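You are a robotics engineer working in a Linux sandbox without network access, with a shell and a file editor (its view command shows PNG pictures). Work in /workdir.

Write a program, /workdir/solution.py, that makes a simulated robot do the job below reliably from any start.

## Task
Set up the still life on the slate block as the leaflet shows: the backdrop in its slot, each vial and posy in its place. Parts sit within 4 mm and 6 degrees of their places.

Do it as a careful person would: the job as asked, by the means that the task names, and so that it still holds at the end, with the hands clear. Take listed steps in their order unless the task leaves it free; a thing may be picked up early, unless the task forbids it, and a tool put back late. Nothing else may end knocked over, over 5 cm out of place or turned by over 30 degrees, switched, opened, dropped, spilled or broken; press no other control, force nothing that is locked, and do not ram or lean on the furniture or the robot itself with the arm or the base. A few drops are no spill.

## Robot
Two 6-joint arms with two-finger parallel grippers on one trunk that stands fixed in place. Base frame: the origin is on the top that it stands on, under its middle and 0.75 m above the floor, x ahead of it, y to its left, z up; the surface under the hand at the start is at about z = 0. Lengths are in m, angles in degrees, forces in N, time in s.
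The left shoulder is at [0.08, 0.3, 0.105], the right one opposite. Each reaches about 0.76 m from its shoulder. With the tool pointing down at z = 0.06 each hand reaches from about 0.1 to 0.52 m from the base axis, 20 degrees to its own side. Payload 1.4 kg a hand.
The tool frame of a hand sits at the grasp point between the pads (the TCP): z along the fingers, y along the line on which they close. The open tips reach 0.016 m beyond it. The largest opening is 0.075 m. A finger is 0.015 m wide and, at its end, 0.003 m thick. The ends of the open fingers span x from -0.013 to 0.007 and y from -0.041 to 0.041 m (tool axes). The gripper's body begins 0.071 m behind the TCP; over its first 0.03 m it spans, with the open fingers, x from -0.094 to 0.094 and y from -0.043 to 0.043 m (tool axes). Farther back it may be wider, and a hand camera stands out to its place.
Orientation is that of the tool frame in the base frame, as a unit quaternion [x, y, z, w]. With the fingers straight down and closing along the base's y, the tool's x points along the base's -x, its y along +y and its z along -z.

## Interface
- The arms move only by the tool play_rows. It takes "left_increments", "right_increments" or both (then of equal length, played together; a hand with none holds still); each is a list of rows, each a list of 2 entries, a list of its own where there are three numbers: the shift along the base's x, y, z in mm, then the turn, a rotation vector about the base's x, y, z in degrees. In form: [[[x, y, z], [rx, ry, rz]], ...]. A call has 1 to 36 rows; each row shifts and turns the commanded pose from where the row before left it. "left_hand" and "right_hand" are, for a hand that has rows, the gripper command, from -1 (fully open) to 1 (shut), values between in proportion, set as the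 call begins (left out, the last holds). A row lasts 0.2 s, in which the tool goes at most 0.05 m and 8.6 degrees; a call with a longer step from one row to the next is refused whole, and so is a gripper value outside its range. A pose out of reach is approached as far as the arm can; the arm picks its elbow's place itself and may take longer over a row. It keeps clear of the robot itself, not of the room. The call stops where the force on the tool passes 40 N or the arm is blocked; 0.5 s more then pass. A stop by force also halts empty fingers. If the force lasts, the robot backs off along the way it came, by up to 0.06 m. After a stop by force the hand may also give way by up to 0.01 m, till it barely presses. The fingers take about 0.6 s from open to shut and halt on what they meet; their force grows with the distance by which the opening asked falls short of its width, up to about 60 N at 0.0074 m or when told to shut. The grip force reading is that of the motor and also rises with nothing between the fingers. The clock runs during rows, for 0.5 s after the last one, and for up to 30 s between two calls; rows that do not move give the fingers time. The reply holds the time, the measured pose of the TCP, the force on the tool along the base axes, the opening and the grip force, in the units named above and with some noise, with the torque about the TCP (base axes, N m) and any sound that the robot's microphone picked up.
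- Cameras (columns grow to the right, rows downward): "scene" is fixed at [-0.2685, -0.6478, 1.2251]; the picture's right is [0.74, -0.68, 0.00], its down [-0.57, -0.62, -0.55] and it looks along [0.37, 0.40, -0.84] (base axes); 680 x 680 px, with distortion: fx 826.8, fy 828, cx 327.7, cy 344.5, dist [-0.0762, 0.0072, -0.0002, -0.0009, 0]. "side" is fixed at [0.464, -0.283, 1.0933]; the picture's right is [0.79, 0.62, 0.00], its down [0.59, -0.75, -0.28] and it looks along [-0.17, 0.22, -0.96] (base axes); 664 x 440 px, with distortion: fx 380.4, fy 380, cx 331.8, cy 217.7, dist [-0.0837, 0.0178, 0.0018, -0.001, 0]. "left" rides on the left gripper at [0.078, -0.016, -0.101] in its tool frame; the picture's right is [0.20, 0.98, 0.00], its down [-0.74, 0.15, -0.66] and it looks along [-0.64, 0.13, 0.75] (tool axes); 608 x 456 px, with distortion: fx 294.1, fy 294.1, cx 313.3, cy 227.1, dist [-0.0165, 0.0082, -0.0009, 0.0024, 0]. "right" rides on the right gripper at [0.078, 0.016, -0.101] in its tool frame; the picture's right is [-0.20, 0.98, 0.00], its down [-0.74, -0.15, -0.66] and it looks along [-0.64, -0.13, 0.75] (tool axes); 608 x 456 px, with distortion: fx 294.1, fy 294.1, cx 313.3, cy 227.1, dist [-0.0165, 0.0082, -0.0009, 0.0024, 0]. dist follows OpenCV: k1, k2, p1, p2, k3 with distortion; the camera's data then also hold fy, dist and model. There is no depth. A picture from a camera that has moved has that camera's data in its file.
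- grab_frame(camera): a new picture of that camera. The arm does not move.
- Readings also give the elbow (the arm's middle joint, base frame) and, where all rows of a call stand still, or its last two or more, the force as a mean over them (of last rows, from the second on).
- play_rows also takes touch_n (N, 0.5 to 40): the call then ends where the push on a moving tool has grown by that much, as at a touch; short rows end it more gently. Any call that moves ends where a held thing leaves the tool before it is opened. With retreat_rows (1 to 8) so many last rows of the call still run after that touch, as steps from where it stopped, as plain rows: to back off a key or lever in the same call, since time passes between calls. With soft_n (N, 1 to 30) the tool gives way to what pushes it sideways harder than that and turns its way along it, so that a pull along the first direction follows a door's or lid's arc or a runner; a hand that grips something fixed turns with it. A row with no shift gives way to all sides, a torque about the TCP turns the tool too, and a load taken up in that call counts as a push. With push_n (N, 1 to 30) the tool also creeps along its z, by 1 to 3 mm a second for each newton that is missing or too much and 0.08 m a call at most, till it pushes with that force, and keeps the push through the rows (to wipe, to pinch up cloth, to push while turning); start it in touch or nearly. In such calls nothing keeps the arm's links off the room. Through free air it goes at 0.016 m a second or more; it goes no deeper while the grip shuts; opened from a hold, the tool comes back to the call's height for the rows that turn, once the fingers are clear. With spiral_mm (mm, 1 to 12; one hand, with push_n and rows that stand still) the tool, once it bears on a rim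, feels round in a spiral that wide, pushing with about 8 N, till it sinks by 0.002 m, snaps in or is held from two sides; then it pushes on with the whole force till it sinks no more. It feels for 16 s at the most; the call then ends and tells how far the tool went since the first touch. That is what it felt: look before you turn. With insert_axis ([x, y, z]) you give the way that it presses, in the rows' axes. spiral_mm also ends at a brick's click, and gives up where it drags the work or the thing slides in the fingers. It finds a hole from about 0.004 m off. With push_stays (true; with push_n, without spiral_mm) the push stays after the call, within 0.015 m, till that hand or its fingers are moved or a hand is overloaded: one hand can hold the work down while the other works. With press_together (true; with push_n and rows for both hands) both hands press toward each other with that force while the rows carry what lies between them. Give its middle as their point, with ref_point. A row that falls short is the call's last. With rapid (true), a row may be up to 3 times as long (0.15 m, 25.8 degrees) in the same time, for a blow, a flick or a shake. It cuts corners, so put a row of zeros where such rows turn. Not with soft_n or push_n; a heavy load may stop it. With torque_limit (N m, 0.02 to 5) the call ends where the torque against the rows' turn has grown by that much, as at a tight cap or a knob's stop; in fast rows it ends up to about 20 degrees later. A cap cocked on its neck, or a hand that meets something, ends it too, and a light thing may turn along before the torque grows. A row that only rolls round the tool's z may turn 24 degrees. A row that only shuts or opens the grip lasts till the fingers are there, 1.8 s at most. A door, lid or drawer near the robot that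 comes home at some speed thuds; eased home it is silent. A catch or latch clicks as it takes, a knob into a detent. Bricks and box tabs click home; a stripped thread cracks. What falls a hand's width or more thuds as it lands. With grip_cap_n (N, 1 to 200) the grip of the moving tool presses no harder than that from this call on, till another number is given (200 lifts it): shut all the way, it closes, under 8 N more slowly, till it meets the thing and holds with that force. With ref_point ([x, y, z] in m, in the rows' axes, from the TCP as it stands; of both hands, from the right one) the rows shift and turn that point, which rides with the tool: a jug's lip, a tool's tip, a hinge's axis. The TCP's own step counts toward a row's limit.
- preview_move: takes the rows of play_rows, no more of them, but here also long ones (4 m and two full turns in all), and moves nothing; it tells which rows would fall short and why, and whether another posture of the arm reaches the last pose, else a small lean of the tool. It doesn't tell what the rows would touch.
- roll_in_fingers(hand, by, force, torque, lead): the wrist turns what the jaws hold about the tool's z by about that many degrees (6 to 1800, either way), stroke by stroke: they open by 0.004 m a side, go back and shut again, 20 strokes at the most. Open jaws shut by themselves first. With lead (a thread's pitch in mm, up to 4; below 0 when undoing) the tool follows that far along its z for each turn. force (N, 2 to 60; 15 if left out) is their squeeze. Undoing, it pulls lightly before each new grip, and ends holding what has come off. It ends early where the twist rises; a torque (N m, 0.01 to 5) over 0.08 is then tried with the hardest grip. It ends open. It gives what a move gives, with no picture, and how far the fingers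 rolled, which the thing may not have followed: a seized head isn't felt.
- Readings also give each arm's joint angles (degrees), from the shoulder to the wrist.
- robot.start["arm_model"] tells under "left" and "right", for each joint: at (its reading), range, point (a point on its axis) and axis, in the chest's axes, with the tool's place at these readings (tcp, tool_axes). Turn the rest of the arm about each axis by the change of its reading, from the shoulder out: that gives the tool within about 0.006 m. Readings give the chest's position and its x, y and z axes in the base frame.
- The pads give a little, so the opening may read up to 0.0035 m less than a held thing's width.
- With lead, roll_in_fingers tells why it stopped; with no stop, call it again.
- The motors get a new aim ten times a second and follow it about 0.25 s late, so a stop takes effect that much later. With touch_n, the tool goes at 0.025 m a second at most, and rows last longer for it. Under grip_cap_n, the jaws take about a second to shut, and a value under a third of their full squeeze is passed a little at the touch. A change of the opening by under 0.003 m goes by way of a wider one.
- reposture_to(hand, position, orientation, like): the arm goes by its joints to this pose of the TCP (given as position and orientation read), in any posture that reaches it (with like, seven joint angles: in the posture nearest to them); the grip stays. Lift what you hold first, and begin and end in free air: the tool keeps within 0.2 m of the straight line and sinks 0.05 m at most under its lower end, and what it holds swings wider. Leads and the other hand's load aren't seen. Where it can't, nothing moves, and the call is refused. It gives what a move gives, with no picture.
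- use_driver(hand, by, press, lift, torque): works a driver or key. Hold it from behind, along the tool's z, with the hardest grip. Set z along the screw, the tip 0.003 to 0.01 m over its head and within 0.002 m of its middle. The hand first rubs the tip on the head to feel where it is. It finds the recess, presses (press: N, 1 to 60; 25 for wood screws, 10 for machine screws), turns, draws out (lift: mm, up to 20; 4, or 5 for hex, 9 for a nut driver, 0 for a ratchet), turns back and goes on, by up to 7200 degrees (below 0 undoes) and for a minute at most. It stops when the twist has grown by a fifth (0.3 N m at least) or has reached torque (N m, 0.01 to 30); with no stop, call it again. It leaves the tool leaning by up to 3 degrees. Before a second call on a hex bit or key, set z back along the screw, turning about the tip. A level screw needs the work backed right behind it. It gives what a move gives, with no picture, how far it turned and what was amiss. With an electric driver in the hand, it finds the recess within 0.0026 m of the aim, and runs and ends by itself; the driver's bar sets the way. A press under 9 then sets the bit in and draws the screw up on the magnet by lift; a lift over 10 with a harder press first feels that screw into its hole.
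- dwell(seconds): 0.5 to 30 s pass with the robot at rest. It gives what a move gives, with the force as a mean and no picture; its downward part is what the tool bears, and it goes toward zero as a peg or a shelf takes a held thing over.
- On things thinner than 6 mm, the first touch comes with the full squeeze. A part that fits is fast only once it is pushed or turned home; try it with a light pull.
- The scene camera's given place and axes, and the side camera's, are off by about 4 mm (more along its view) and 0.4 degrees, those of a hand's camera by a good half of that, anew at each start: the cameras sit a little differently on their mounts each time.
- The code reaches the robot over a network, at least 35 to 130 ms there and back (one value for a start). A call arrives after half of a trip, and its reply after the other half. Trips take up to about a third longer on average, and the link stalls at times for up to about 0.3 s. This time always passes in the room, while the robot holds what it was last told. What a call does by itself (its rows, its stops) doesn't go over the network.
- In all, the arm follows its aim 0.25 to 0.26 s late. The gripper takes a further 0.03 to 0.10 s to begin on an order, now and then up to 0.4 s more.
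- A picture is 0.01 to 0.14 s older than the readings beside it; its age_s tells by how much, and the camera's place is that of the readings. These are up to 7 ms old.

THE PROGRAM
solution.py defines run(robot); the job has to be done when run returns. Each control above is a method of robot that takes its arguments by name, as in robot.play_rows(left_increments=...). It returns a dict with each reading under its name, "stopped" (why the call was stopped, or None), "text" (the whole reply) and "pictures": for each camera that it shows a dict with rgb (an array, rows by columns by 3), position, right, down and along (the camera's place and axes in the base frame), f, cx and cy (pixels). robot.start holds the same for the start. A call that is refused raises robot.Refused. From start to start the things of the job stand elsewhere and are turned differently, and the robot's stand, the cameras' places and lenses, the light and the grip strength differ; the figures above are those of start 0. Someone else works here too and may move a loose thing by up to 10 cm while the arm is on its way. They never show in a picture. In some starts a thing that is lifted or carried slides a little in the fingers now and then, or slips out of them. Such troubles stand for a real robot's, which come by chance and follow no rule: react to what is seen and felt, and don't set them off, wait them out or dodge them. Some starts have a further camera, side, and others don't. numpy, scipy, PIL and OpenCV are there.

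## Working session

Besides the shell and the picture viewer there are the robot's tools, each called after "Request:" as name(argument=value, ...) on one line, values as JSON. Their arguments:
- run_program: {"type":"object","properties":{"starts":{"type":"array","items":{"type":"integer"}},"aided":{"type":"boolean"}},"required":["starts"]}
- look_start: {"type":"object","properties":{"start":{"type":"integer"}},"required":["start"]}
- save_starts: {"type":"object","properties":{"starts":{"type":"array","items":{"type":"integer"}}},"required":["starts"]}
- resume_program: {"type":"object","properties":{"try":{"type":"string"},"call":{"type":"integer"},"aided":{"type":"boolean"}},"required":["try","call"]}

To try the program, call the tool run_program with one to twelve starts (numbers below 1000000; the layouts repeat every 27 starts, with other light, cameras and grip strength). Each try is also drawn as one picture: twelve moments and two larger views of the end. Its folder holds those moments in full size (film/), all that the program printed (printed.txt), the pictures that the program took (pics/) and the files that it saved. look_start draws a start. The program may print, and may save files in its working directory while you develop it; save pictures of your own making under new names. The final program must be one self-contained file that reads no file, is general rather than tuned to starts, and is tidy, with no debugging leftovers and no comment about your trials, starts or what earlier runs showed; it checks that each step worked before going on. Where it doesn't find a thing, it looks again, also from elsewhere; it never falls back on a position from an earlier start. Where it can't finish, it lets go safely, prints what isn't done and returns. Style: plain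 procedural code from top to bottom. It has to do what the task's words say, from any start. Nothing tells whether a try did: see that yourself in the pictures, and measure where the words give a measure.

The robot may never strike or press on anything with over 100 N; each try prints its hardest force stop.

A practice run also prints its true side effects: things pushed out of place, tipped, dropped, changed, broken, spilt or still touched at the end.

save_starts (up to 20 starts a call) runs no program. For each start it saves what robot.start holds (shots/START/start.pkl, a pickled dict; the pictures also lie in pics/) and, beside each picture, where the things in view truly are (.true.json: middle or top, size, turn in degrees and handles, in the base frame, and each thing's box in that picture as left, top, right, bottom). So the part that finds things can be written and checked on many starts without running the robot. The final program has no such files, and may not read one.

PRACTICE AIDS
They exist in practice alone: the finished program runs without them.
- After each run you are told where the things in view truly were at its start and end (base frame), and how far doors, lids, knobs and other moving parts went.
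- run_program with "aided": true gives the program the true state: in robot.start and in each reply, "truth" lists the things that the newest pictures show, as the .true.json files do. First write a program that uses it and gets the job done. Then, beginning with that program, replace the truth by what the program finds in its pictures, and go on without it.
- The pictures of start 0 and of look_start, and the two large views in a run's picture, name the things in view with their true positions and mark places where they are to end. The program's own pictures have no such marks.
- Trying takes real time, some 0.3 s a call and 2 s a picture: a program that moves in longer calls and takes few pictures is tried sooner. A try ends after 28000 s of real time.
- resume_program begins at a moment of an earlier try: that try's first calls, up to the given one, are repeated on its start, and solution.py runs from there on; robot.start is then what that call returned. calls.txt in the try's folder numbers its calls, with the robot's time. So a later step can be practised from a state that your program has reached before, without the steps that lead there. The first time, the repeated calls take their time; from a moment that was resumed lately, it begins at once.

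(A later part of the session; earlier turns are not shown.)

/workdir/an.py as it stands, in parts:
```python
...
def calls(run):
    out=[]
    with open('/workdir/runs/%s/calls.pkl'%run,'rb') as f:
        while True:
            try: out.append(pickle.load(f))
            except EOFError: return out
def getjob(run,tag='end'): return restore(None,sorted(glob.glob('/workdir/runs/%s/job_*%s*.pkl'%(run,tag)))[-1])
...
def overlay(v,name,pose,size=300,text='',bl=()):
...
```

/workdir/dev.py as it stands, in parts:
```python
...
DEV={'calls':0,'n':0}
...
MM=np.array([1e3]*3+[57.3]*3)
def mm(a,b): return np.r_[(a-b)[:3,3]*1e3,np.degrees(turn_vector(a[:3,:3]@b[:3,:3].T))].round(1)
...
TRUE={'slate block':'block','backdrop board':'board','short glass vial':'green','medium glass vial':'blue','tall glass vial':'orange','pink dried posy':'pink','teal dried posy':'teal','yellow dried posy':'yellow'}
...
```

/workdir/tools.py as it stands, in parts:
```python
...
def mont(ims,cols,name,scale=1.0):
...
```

```bash
cd /workdir && cat src/c_room.py && cat src/b_cam.py
```

```text
from a_kin import *
from b_cam import *
# ---------------------------------------------------------------- the parts and their places

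BLOCK_HALF = np.array([0.11, 0.043])
BLOCK_TOP, BLOCK_FLOOR = 0.03, 0.008
HOLE_PITCH, HOLE_Y, HOLE_RADIUS = 0.065, -0.018, 0.01012
SLOT_Y, SLOT_HALF = 0.031, np.array([0.0908, 0.0018])
BOARD_HALF, BOARD_HEIGHT, BOARD_THICK = 0.09, 0.22, 0.003
VIAL_RADIUS, VIAL_FLOOR, RIM_RADIUS, RIM_HALF = 0.01, 0.005, 0.0086, 0.001
VIAL_HEIGHT = {"blue": 0.072, "orange": 0.088, "green": 0.056}
STEM_RADIUS, POSY_HEAD, POSY_RESTING, POSY_SLOPE = 0.0055, 0.175, 0.014, 0.085
TABLE_HALF = np.array([0.6, 0.4])

# The leaflet, seen with the backdrop behind: from the left, yellow in blue, teal in orange, pink in green.
COLUMN = {"blue": -1, "orange": 0, "green": 1, "yellow": -1, "teal": 0, "pink": 1}
VIALS, POSIES = ("blue", "orange", "green"), ("yellow", "teal", "pink")
VIAL_OF = dict(zip(POSIES, VIALS))
THINGS = ("block", "board") + VIALS + POSIES


def kind_of(name):
    return "vial" if name in VIALS else "posy" if name in POSIES else name


def title_of(name):
    return f"{name} {kind_of(name)}" if name in COLUMN else name


def middle_of(name):
    return UP * {"board": BOARD_HEIGHT / 2, "block": BLOCK_TOP, "posy": 0.105}.get(kind_of(name), VIAL_HEIGHT.get(name, 0) / 2)


def place_of(name, block):
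    """Where a part's frame (at its foot, z along it) is to end."""
    if name == "board":
        return block @ frame(position=(0, SLOT_Y, BLOCK_FLOOR))
    return block @ frame(position=(COLUMN[name] * HOLE_PITCH, HOLE_Y, BLOCK_FLOOR + VIAL_FLOOR * (name in POSIES)))


def holder_of(board):
    return flat_frame(*board[:2, 3], yaw_of(board[:3, 0]))


def mouth_height(name):
    return BLOCK_FLOOR + VIAL_HEIGHT[VIAL_OF[name]] if name in POSIES else BLOCK_TOP


def lying(pose, height, back, slope=0.0):
    """The frame of a long part that lies along a level pose's x, with its foot so far back."""
    return pose @ frame(about(1, np.pi / 2 - slope), (0, 0, height)) @ frame(position=(0, 0, -back))


def on_table(table, points, margin=0.0):
    return (abs(apply(inverse(table), points)[..., :2]) < TABLE_HALF - margin).all(-1)


# ---------------------------------------------------------------- room for the arm

FINGER_BALLS = 0.001 * np.array([(x, y, z, r) for z, y, r, row in (
    (13, 1.5, 3.5, (0,)), (6, 2, 3.5, (1, -5)), (-2, 2.5, 4, (1, -5, -11)), (-11, 3.5, 5, (0, -10, -20)),
    (-21, 6.5, 7.5, (-2, -15, -28)), (-34, 10, 10.5, (-5, -22, -40)), (-50, 12, 13, (-7, -30, -55)),
    (-61, 12, 13, (-60, -81)), (-72, 11, 13, (-8, -44, -80))) for x in row])
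PALM_BALLS = 0.001 * np.array(
    [(x, y, -78, 13) for x in (-8, -26, -44, -62, -80) for y in (-31, 31)]
    + [(x, y, -78, 13) for x in (-8, -80) for y in (-10, 10)]
    + [(-76, y, -100, 17) for y in (-9, 9)] + [(-12, y, -92, 12) for y in (-26, 0, 26)]
    + [(-44, 0, z, 31) for z in (-100, -122, -144, -166)]
    + [(x, 0, -118, 14) for x in (0, 20, 40, 60)])
ARM_BALLS = ((1, [(0, 0, 0.16, 0.04), (0, 0, 0.21, 0.04)]),
             (2, [(0, 0, 0, 0.055)] + [(x, 0, 0.06, 0.036) for x in (0.04, 0.08, 0.12, 0.16, 0.2)]),
             (3, [(0, 0, 0, 0.044), (0.03, 0, 0.01, 0.036), (0.072, 0, 0.055, 0.035), (0.072, 0, 0.08, 0.036)]))


def slab(pose, centre, half, rounding=0.0):
    """An obstacle: a box grown by a radius."""
    pose = pose @ frame(position=centre)
    span = np.abs(pose[:3, :3]) @ half + rounding
    return pose[:3, :3], pose[:3, 3], np.asarray(half, float), rounding, span


def rod(a, b, radius):
    along = unit(np.subtract(b, a))
    side = unit(np.cross(along, [0.36, 0.8, 0.48]))
    pose = frame(np.array([side, np.cross(along, side), along]).T, np.add(a, b) / 2)
    return slab(pose, (0, 0, 0), (0, 0, np.linalg.norm(np.subtract(b, a)) / 2), radius)


def grown(solid, by):
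    return (*solid[:3], solid[3] + by, solid[4] + by)


def solids(name, pose):
    kind = kind_of(name)
    if kind == "vial":
        return [slab(pose, (0, 0, VIAL_HEIGHT[name] / 2), (0.004, 0.004, VIAL_HEIGHT[name] / 2 - 0.005), 0.006)]
    if kind == "posy":
        return [slab(pose, (0, 0, 0.075), (0, 0, 0.07), 0.008), slab(pose, (0, 0, 0.175), (0, 0, 0.02), 0.027)]
    if kind == "leaflet":
        return [slab(pose @ frame(about(0, -0.505), (0, -0.023, 0.1325)), (0, 0.02, 0), (0.21, 0.02, 0.151), 0.004),
                slab(pose, (0, 0.05, 0.07), (0.21, 0.047, 0.07), 0.004)]
    if kind == "table":
        return [slab(pose, (0, 0.91, 1), (2, 0.5, 1.5)), slab(pose, (1.25, 0, 1), (0.5, 2, 1.5)),
                slab(pose, (-1.22, 0, 0), (0.5, 0.5, 0.27))]
    if kind == "unseen":
        return [slab(pose, (1.22, 0, 0), (1, 2, 0.24)), slab(np.eye(4), (1, 0, 0), (1, 2, 0.1))]
    centre, half = {"block": ((0, 0, 0.015), (0.11, 0.043, 0.015)), "board": ((0, 0, 0.11), (0.09, 0.002, 0.11)),
                    "holder": ((0, 0, 0.013), (0.04, 0.03, 0.013)), "rest": ((0, 0, 0.007), (0.012, 0.1, 0.0075))}[kind]
    return [slab(pose, centre, half)]


def part_balls(name):
    """Balls that cover a carried part, in its own frame."""
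    if name in VIALS:
        return np.array([(0, 0, z, 0.011) for z in np.linspace(0.009, VIAL_HEIGHT[name] - 0.009, 6)])
    if name in POSIES:
        return np.array([(0, 0, z, 0.007) for z in np.arange(0.005, 0.135, 0.012)]
                        + [(0, 0, z, 0.023) for z in (0.155, 0.173, 0.191)])
    return np.array([(x, 0, z, 0.004) for x in np.linspace(-0.087, 0.087, 11) for z in np.linspace(0.003, 0.217, 12)
                     if abs(x) > 0.08 or z < 0.01 or z > 0.21 or abs(abs(x) - 0.035) < 0.005])


def body_solids(hand, other_q, berth=0.0):
    """The arms' feet, and with an extra berth the trunk and the other arm."""
    rotations, points, tool = chain(OTHER[hand], other_q)
    feet = [rod((0, 0, 0), (0, 0, 0.06), 0.057), rod(FOOT[hand], FOOT[hand] + [0, 0, 0.1], 0.06),
            *[slab(np.eye(4), foot, (0.037, 0.1, 0.066), 0.005) for foot in FOOT.values()]]
    trunk = [rod((-0.01, 0, 0.11), (-0.161, 0, 0.544), 0.03), rod((-0.161, 0, 0.56), (-0.113, 0, 0.669), 0.08)]
    arm = [rod(points[0], points[1], 0.06), rod(points[1], points[2], 0.056),
           rod(points[2] + rotations[2] @ [0.03, 0, 0.06], points[3], 0.046),
           rod(points[4], points[4] + rotations[3] @ [0, 0, 0.08], 0.04),
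           rod(points[3], apply(tool, (-0.044, 0, -0.1)), 0.046),
           slab(tool, (-0.044, 0, -0.07), (0.046, 0.06, 0.03), 0.004),
           slab(tool, (-0.02, 0, -0.014), (0.024, 0.045, 0.028), 0.004),
           rod(apply(tool, (0, 0, -0.12)), apply(tool, (0.083, 0, -0.107)), 0.034)]
    return feet + [grown(solid, berth / 2) for solid in trunk] + [grown(solid, berth) for solid in arm]


def arm_balls(hand, q, width, load):
    rotations, points, tool = chain(hand, q)
    finger = FINGER_BALLS + [0, width / 2, 0, 0]
    camera = np.r_[apply(MOUNT[hand], (0, 0, -0.007)), 0.02]
    balls = np.vstack([finger, finger * [1, -1, 1, 1], PALM_BALLS, camera, load])
    centres = [balls[:, :3] @ np.swapaxes(tool[:, :3, :3], 1, 2) + tool[:, None, :3, 3]]
    radii = [balls[:, 3]]
    for k, link in ARM_BALLS:
        link = np.array(link)
        centres.append(link[:, :3] @ np.swapaxes(rotations[k], 1, 2) + points[k][:, None])
        radii.append(link[:, 3])
    return np.concatenate(centres, 1), np.concatenate(radii), len(balls), points


def gap_to_rod(centres, a, b):
    along, offset = (b - a)[:, None], centres - a[:, None]
    share = np.clip((offset * along).sum(-1) / (along * along).sum(-1), 0, 1)
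    return np.linalg.norm(offset - share[..., None] * along, axis=-1)


def clearance(hand, q, obstacles, width, load=np.zeros((0, 4)), limit=0.04):
    """For each posture, the least gap between the arm with its load and the room, up to a limit."""
    q = np.atleast_2d(q)
    if len(q) > 500:
        return np.concatenate([clearance(hand, some, obstacles, width, load, limit) for some in np.array_split(q, 2)])
    centres, radii, in_hand, points = arm_balls(hand, q, width, load)
    gaps = np.minimum(centres[..., 2] - radii + 0.008 * (radii < 0.0036), limit)
    some = np.r_[0:in_hand - len(load):3, in_hand - len(load) - 1:in_hand]
    own = (gap_to_rod(centres[:, some], points[1], points[2]) - radii[some] - 0.045).min(1)
    some = np.r_[in_hand - len(load) - 1:in_hand]
    own = np.minimum(own, (gap_to_rod(centres[:, some], centres[:, in_hand + 3], points[3]) - radii[some] - 0.035).min(1))
    own = np.minimum(own, np.einsum("ni,ni->n", points[4] - points[0], unit((points[1] - points[0]) @ STAND[hand][:3, :3] * [1, 1, 0])) - 0.05)
    flat, flat_gaps = centres.reshape(-1, 3), gaps.reshape(-1)
    x, y, z = np.ascontiguousarray(flat.T, np.float32)
    reach = np.tile(radii + limit, len(centres)).astype(np.float32)
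    for rotation, centre, half, rounding, span in obstacles:
        (cx, cy, cz), (sx, sy, sz) = centre.tolist(), span.tolist()
        near = np.flatnonzero(np.maximum(np.maximum(abs(x - cx) - sx, abs(y - cy) - sy), abs(z - cz) - sz) < reach)
        if len(near):
            beyond = np.maximum(np.abs((flat[near] - centre) @ rotation) - half, 0)
            gap = np.sqrt(np.einsum("ij,ij->i", beyond, beyond)) - rounding - reach[near] + limit
            flat_gaps[near] = np.minimum(flat_gaps[near], gap)
    return np.minimum(flat_gaps.reshape(gaps.shape).min(1), own)
from a_kin import *
# ---------------------------------------------------------------- cameras

MOUNT = {"left": nudge([0.0782, -0.0162, -0.101, -0.5996, -0.4877, 1.3039]),
         "right": nudge([0.0782, 0.0162, -0.101, -0.515, -0.6322, 1.69])}
VIEW_NUMBERS = itertools.count()


def make_view(name, picture):
    axes = np.array([picture["right"], picture["down"], picture["along"]], float).T
    return {"name": name, "number": next(VIEW_NUMBERS), "rgb": np.array(picture["rgb"], np.uint8),
            "f": np.array([picture["f"], picture.get("fy", picture["f"])], float),
            "c": np.array([picture["cx"], picture["cy"]], float),
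            "dist": np.array(picture.get("dist", np.zeros(5)), float),
            "read": frame(turn(turn_vector(axes)), picture["position"]),
            "pose": frame(turn(turn_vector(axes)), picture["position"])}


def pixels(view, local):
    """Pixels of points given in the camera's frame; far outside the picture for what it cannot see."""
    depth = np.maximum(local[..., 2], 1e-6)
    x, y = np.clip(local[..., 0] / depth, -20, 20), np.clip(local[..., 1] / depth, -20, 20)
    k1, k2, p1, p2, k3 = view["dist"].tolist()
    (fx, fy), (cx, cy) = view["f"].tolist(), view["c"].tolist()
    r2 = np.minimum(x * x + y * y, 2.5)
    gain = 1 + r2 * (k1 + r2 * (k2 + r2 * k3)) + 2 * (p1 * y + p2 * x)
    return np.stack([(x * gain + p2 * r2) * fx + cx, (y * gain + p1 * r2) * fy + cy], -1)


def project(view, points):
    return pixels(view, apply(inverse(view["pose"]), points))


def rays(view, uv):
    """Unit rays through pixels, in the camera's frame."""
    matrix = np.array([[view["f"][0], 0, view["c"][0]], [0, view["f"][1], view["c"][1]], [0, 0, 1]])
    flat = cv2.undistortPoints(np.asarray(uv, float).reshape(-1, 1, 2), matrix, view["dist"])[:, 0]
    return unit(np.c_[flat, np.ones(len(flat))])


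def on_level(view, uv, z):
    way = rays(view, uv) @ view["pose"][:3, :3].T
    eye = view["pose"][:3, 3]
    return eye + way * ((z - eye[2]) / np.minimum(way[:, 2:], -1e-3))


def sample(image, uv):
    """Bilinear samples of an image at pixels (..., 2); zero outside."""
    flat = np.asarray(uv, np.float32).reshape(-1, 2)
    grid = np.zeros((-(-max(len(flat), 1) // 512) * 512, 2), np.float32)
    grid[:len(flat)] = flat
    out = cv2.remap(image, grid.reshape(-1, 512, 2), None, cv2.INTER_LINEAR)
    return out.reshape((-1,) + image.shape[2:])[:len(flat)].reshape(np.shape(uv)[:-1] + image.shape[2:])
```

```bash
cd /workdir && cat > tmp/t30.py <<'E'
exec(open('/workdir/an.py').read())
job=getjob('016_start51','cal')
ims=[]
for k in (2,6):
    v=DEV['views'][k-1]
    fs=[f for n,w,f in job['log'] if n=='blue' and w is v]
    for f in (fs[0],fs[-1]):
        ims.append(overlay(v,'blue',f['pose'],360,'%d %d/%d'%(k,f['hits'],f['visible']))); print(k,f['pose'][:3,3]*1000,f['hits'])
    ims.append(overlay(v,'blue',job['world']['blue'],360,'final'))
print(job['world']['blue'][:3,3]*1000)
mont(ims,3,'ov.png')
E
python tmp/t30.py
```

```text
2 [387.49  10.01  -0.  ] 0
2 [381.34  30.6   -0.2 ] 23
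6 [394.15   7.92  -1.84] 41
6 [394.15   6.04  -1.03] 41
[394.11   5.8    0.25]
```

View /workdir/tmp/ov.png

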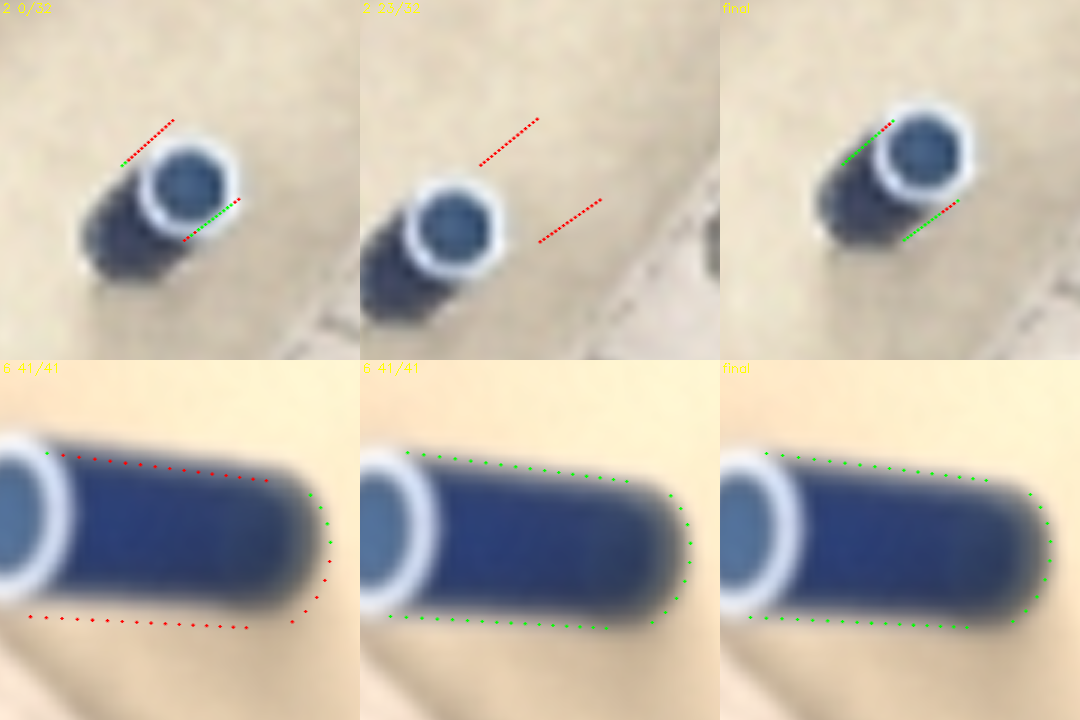

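```bash
cd /workdir && head -24 runs/016_start51/dev.txt | cut -c1-170; cat > tmp/t30.py <<'E'
exec(open('/workdir/an.py').read())
job=getjob('016_start51','cal')
for c in ('scene','side'): print(c,job['value'][job['index'][c]]*MM)
C=calls('016_start51')
last=None
for n,k,kw,out in C[:110]:
    T={TRUE.get(t['name']):t for t in out.get('truth') or []}
    s={m:T[m]['centre'] for m in ('block','blue','board') if m in T}
    if s and s!=last: print(n,s); last=s
ims=[]
for v in DEV['views']:
    if v['name']=='side': ims.append(overlay(v,'blue',job['world']['blue'],240,v['file']))
mont(ims,5,'ov.png')
E
python tmp/t30.py | head -30
```

```text
[20 30s cpu5]     try block [ 273. -244.    0.] [0. 0. 1.] [1, 1, 1, 1, 1, 1] 851
[20 30s cpu11]     try board [254.  38.   6.] [-0.01 -0.    1.  ] [1, 1, 1, 1, 1, 1, 0, 1, 1, 1, 1, 0] 1169
[20 30s cpu11]     try blue [387.  10.   0.] [0. 0. 1.] [0, -1, 0, 0, -1, 1, 0, 0, 0, -1, 0, 0] 10
[20 30s cpu12]     try orange [113. 128.   0.] [0. 0. 1.] [1, 1, 1, 1, 1, 0, 0, 1, 1, 1, 0, 0] 432
[20 30s cpu13]     try green [245. -85.   0.] [0. 0. 1.] [1, -1, 1, 1, -1, 0, 0, 1, 1, -1, 1, 0] 177
[20 30s cpu14]     try yellow [ 360. -340.   20.] [ 0.54 -0.84  0.  ] [1, 1, 1, 1, 1, 0, 0, 0, 1, 1, 0, 1] 482
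[20 30s cpu15]     try teal [ 477. -265.   20.] [ 0.55 -0.83  0.  ] [1, 1, 1, 1, 1, 0, 0, 0, 0, 1, 1, 1] 477
[20 30s cpu16]     try pink [ 419. -302.   20.] [ 0.55 -0.84  0.  ] [1, 1, 1, 1, 1, 0, 0, 0, 0, 1, 0, 1] 421
[27 64s cpu26]     try blue [389.   9.   0.] [0. 0. 1.] [0, -1, 0, 0, -1, 1, 0, 0, 0, -1, 0, 0, 0, 0, 0, -1] 8
[37 88s cpu37]     try blue [388.   9.   0.] [0. 0. 1.] [0, -1, 0, 0, -1, 1, 0, 0, 0, -1, 0, 0, 0, 0, 0, -1, 0, 0, 0, 0, 0, -1] 7
[49 134s cpu53]     try blue [389.   8.   0.] [0. 0. 1.] [0, -1, 0, 0, -1, 1, 0, 0, 0, -1, 0, 0, 0, 0, 0, -1, 0, 0, 0, 0, 0, -1, 1, 0, 0, 1, 0, -1] 36
[53 152s cpu69]     try blue [389.   8.   0.] [0. 0. 1.] [0, -1, 0, 0, -1, 1, 0, 0, 0, -1, 0, 0, 0, 0, 0, -1, 0, 0, 0, 0, 0, -1, 1, 0, 0, 1, 0, -1, 0, 0, -1] 32
[64 190s cpu103]     try blue [391.   8.   0.] [0. 0. 1.] [0, 1, 0, 0, 1, 1, 0, 0, 0, 1, 0, 0, 0, 0, 0, 1, 0, 0, 0, 0, 0, 1, 1, 0, -1, 1, 0, 1, 0, 0, 1, 1, 1, 0, 0, 0, 1]
[104 344s cpu130] saved cal MB 253
[104 344s cpu130]   bystander leaflet 0.54 [0.48] [-1.8  1.8 -0.4]
[104 344s cpu130]   bystander rest 0.26 [0.27] [-6.6  6.6 -0.5]
[104 344s cpu131] PLAN board 0.01 left (0,210,40) None
[117 376s cpu133]   gripped board change [-0.  -0.   0.1  0.   0.   0. ] width 0.0019 miss [-0.5 -1.1 -0.2 -0.   0.1  0. ]
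[118 379s cpu134] HANDOVER 0.01 (80,60,-60)
[123 383s cpu135]     inspect board 2 0.0007
[123 383s cpu135]     inspect board 2 0.0007
[123 383s cpu135]   measured board 2 in tool [ 0.01  0.49 -0.64  0.01  0.12  0.2 ] sd [0.57 0.46 0.68 0.12 0.09 0.12] chi 0.5 true err [-0.2  1.6  0.2] tilt 27.5/27
[123 383s cpu135]     firm [ 0.06  0.53 -0.54  0.01  0.12  0.2 ] true err [-0.2  1.5  0.2] tilt 27.5/27
[136 404s cpu138]   gripped board change [ 0.1 -0.1 -0.2 -0.   0.  -0. ] width 0.0022 miss [-0.7  0.7  1.3  0.1 -0.2  0.2]
scene [ 1.86 -3.92 -3.34  0.05 -0.55  0.11]
side [ 0.84  2.87  3.71 -0.12 -0.15 -0.07]
1 {'block': [0.277, -0.24, 0.015], 'blue': [0.391, 0.009, 0.036], 'board': [0.252, 0.038, 0.116]}
```

View /workdir/tmp/ov.png

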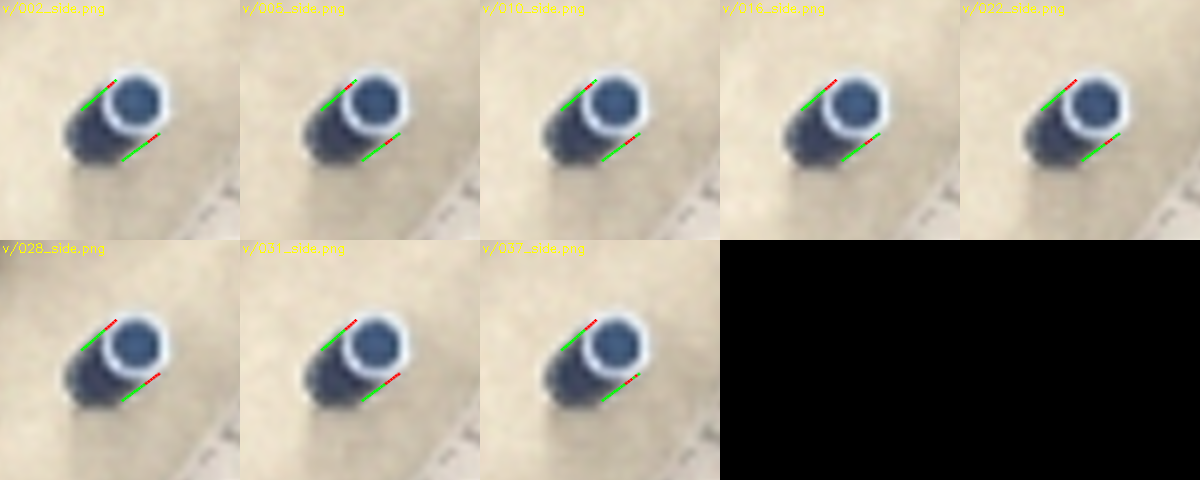

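```bash
cd /workdir && cat > tmp/t30.py <<'E'
exec(open('/workdir/an.py').read())
job=getjob('016_start51','cal')
ims=[]
for k in (2,1,6):
  v=DEV['views'][k-1]
  for name in ('block','board'):
    fs=[f for n,w,f in job['log'] if n==name and w is v]
    for f in fs[:1]:
        ims.append(overlay(v,name,f['pose'],400,'%d %d/%d'%(k,f['hits'],f['visible']))); print(k,name,mm(f['pose'],job['world'][name]),f['hits'])
for n,w,f in job['log'][:90]:
    if w is DEV['views'][1]: print(n,mm(f['pose'],job['world'][n]),f['hits'],f['visible'])
mont(ims,3,'ov.png')
E
python tmp/t30.py
```

```text
2 block [-4.9  2.1  0.6 -0.  -0.  -0.2] 160
2 board [-2.1  5.7  0.6  0.2 -0.1 -0.1] 129
1 block [-6.3 -5.8 -3.1 -0.5  0.3 -0.5] 124
1 board [ 1.4  2.  -1.8  0.  -0.2 -0.2] 166
6 board [-3.4  7.3 -2.4  0.4  0.1 -0.3] 117
block [-4.9  2.1  0.6 -0.  -0.  -0.2] 160 160
board [-2.1  5.7  0.6  0.2 -0.1 -0.1] 129 140
blue [-6.6  4.2 -0.2  0.  -0.   0. ] 0 32
orange [-1.7  4.6 -0.2  0.1 -0.1 -0. ] 37 41
green [ 3.4  1.6 -0.2  0.   0.   0. ] 0 32
yellow [-2.2  2.2  0.9  0.5  0.4 -0.4] 68 71
teal [-1.7  0.8  0.2  0.   0.  -0.1] 65 71
pink [-1.9 -0.5  0.6  0.2  0.1  0.8] 58 71
```

View /workdir/tmp/ov.png

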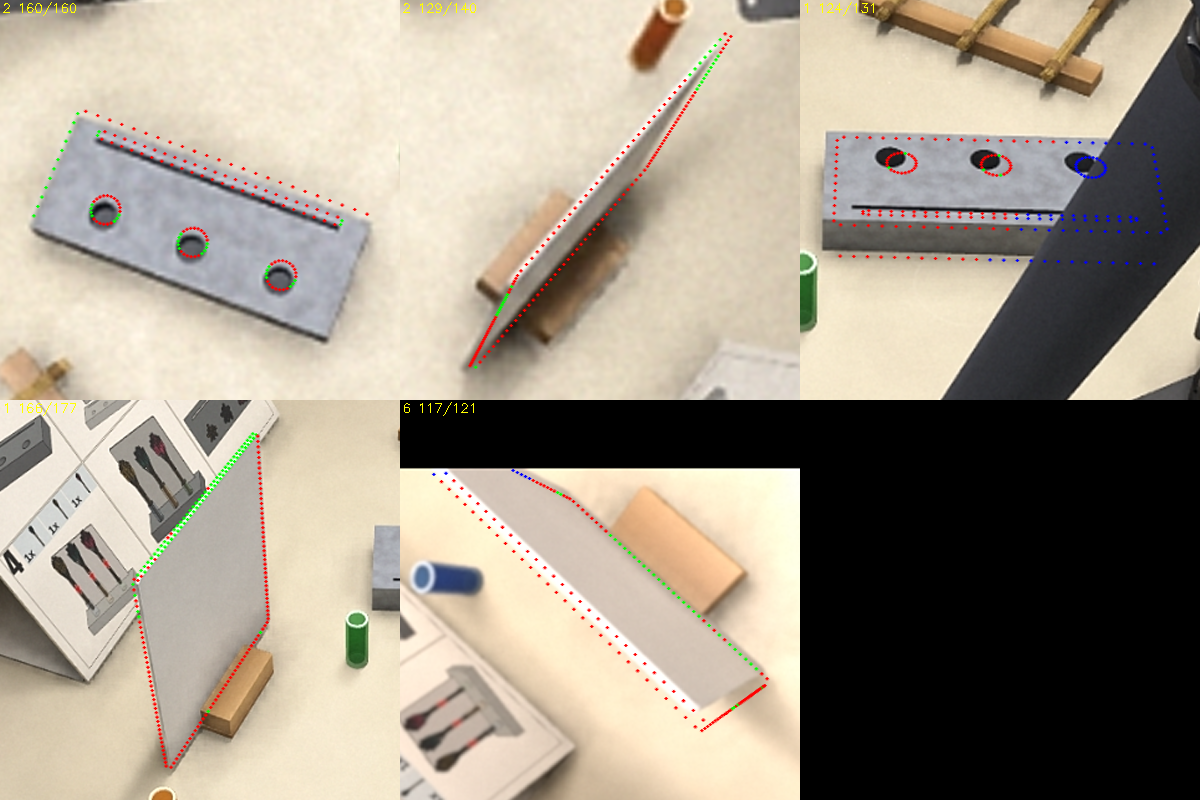

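```bash
cd /workdir && cat tmp/t19.py; echo; cat tmp/t17.py; ls runs | tr '\n' ' '; du -sh runs; df -h /workdir | tail -1
```

```text
# replay reviews and in-hand measures with the present code
exec(open('/workdir/an.py').read())
import re
run=sys.argv[1]; L=open('/workdir/runs/%s/dev.txt'%run).read().split('\n')
def redo(job,name,views):
    job['sightings']=[s for s in job['sightings'] if not any(s['view'] is v for v in views)]; out=[]
    for v in views:
        if 'rgb' not in v: revive(v)
        if not any(v is w for w in job['views']): job['views'].append(v)
        v['seated']=set(job['done']); v['in hand']=job['held'].get(v['name'],[None])[0]
    adjust(job)
    for v in views:
        b=sight(job,v,'block'); n=len(job['log']); r=sight(job,v,name); adjust(job)
        f=job['log'][-1][2]; out.append('%s%d%+d'%(v['name'][:2],b,r)+(':%d/%d'%(f['hits'],f['visible']) if len(job['log'])>n else ''))
    return ' '.join(out)
if sys.argv[2]=='r':
    job=getjob(run); job['done']=set(THINGS[1:]); last=0
    job['sightings']=[s for s in job['sightings'] if s['view']['call']<70 or s['name']=='block']
    for l in L:
        m=re.match(r'\[(\d+) .*?\] +(\w+) ?(\w*)(.*)',l)
        if m and m[2]=='REVIEW' and m[3]=='pink':
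            c=int(m[1]); views=[v for v in DEV['views'] if max(last,c-8)<v['call']<=c]
            job['done'].discard('pink'); expect(job,'pink',place_of('pink',job['world']['block']),SEATED_DOUBT['posy']); t=redo(job,'pink',views)
            print(c,(1000*off_place(job,'pink')@job['world']['block'][:3,:3]).round(1)[:2],'sd %.1f'%(1000*np.sqrt(np.linalg.eigvalsh(doubt_at(job,'pink',middle_of('pink')))[-1])),'was',re.sub(' +',' ',m[4]),t)
        if m and m[2] in('REVIEW','rest'): last=int(m[1])
else:
    for p in sorted(glob.glob('/workdir/runs/%s/job_*'%run)):
        name=p[:-4].split('_')[-1]
        if name not in COLUMN: continue
        job=restore(None,p); hand=next(iter(job['held'])); c=DEV['calls']; was=true_error(job,name); grip=job['held'][hand][1]
        views=[job['views'][-1]]
        for v in job['views'][-2::-1]:
            if v['call']==views[0]['call']-1 and v['name'] not in [w['name'] for w in views]: views.insert(0,v)
            else: break
        sp=job['spots'].get(name)
        if sp is None: expect(job,name,tool_of(job,hand)@inverse(squared(grip)),SLID_DOUBTS[0],squared(grip))
        else: expect(job,name,sp['pose'],SLID_DOUBTS[0],sp['hinge'])
        t=redo(job,name,views); index=job['spots'][name]['index']; sl,spread=job['value'][index],job['spread'][np.ix_(index,index)]
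        chi=sl@np.linalg.solve(spread+np.diag(FIRM_DOUBT)**2,sl)
        if chi<12: job['doubt'][index]=FIRM_DOUBT; adjust(job)
        print(re.sub(' +',' ','%s %d %s chi %.0f %s was %s %s'%(run[9:],c,name,chi,true_error(job,name),was,t)))

# replay block fits and posy reviews of run 014 with the new outlines
exec(open('/workdir/an.py').read())
import re
run=sys.argv[1]; job=getjob(run); L=open('/workdir/runs/%s/dev.txt'%run).read().split('\n')
ev=[]
for l in L:
    m=re.match(r'\[(\d+) .*?\] +(REVIEW|gripped|rest|down) (\w*)(.*)',l)
    if m: ev.append((int(m[1]),m[2],m[3],m[4]))
B=job['world']['block']; lim={'014_start1':700,'014_start26':524,'014_start6':684}.get(run,9999)
if lim<9999: B=getjob(run,'cal')['world']['block']; job=getjob(run)
def state(c):
    done=set(); held=None
    for k,t,n,_ in ev:
        if k<c:
            if t=='REVIEW': done.add(n)
            elif t=='gripped': done.discard(n); held=n
            else: held=None
    return done,held
old={id(v):f for n,v,f in job['log'] if n=='block'}
R=[]
for v in DEV['views'][40:]:
    if v['call']>lim: break
    done,held=state(v['call']); v['seated']=done; v['in hand']=None
    if not done: continue
    had='rgb' in v
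    if not had: revive(v)
    local=apply(inverse(v['pose'])@B,middle_of('block'))
    if local[2]>.3*np.linalg.norm(local) and match([v],'block',B[None],.004)[1][0]>=.1:
        bl=[s for n in done|({held}&set(VIALS)) for s in solids(n,place_of(n,B))]+solids('leaflet',job['world']['leaflet'])
        f=fit(v,'block',B,np.diag([.003]*3+[.01]*3)**2,bl,B); o=old.get(id(v),dict(hits=0,visible=0,verdict=0))
        R.append((v['name'] in HANDS,f['hits'],f['visible'],o['hits'],o['visible'],v['file'][2:5],held))
    if not had: del v['rgb'],v['free']
for h in (0,1):
    a=np.array([r[1:5] for r in R if r[0]==h]); sh=a[:,0]/np.maximum(a[:,1],1); so=a[:,2]/np.maximum(a[:,3],1)
    print(run,h,len(a),'new +',((a[:,1]>=50)&(sh>=.55)|(a[:,1]>=25)&(sh>.75)).sum(),'share',np.percentile(sh[a[:,1]>=50],[5,25,50]).round(2) if (a[:,1]>=50).any() else '', 'old +',((a[:,3]>=50)&(so>=.55)).sum(),np.percentile(so[a[:,3]>=50],[5,25,50]).round(2) if (a[:,3]>=50).any() else '',[(r[5],r[1],r[2]) for r in R if r[0]==h and r[2]>=50 and r[1]<.55*r[2]][:8])
003_start0 004_start23 005_start23 006_start23 007_start23 008_start10 008_start2 008_start4 009_start10 009_start4 010_start10 011_start10 012_start0 012_start1 012_start10 012_start12 012_start3 012_start5 012_start7 012_start8 013_start0 013_start10 013_start11 013_start13 013_start14 013_start2 013_start4 013_start6 013_start9 014_start0 014_start1 014_start11 014_start14 014_start26 014_start4 014_start6 016_start28 016_start30 016_start31 016_start33 016_start34 016_start35 016_start40 016_start51 016_start52 017_start34 017_start35 018_start55 018_start58 018_start60 018_start61 018_start62 018_start79 7.6G	runs
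/dev/vda        252G  9.5G   72G  12% /
```

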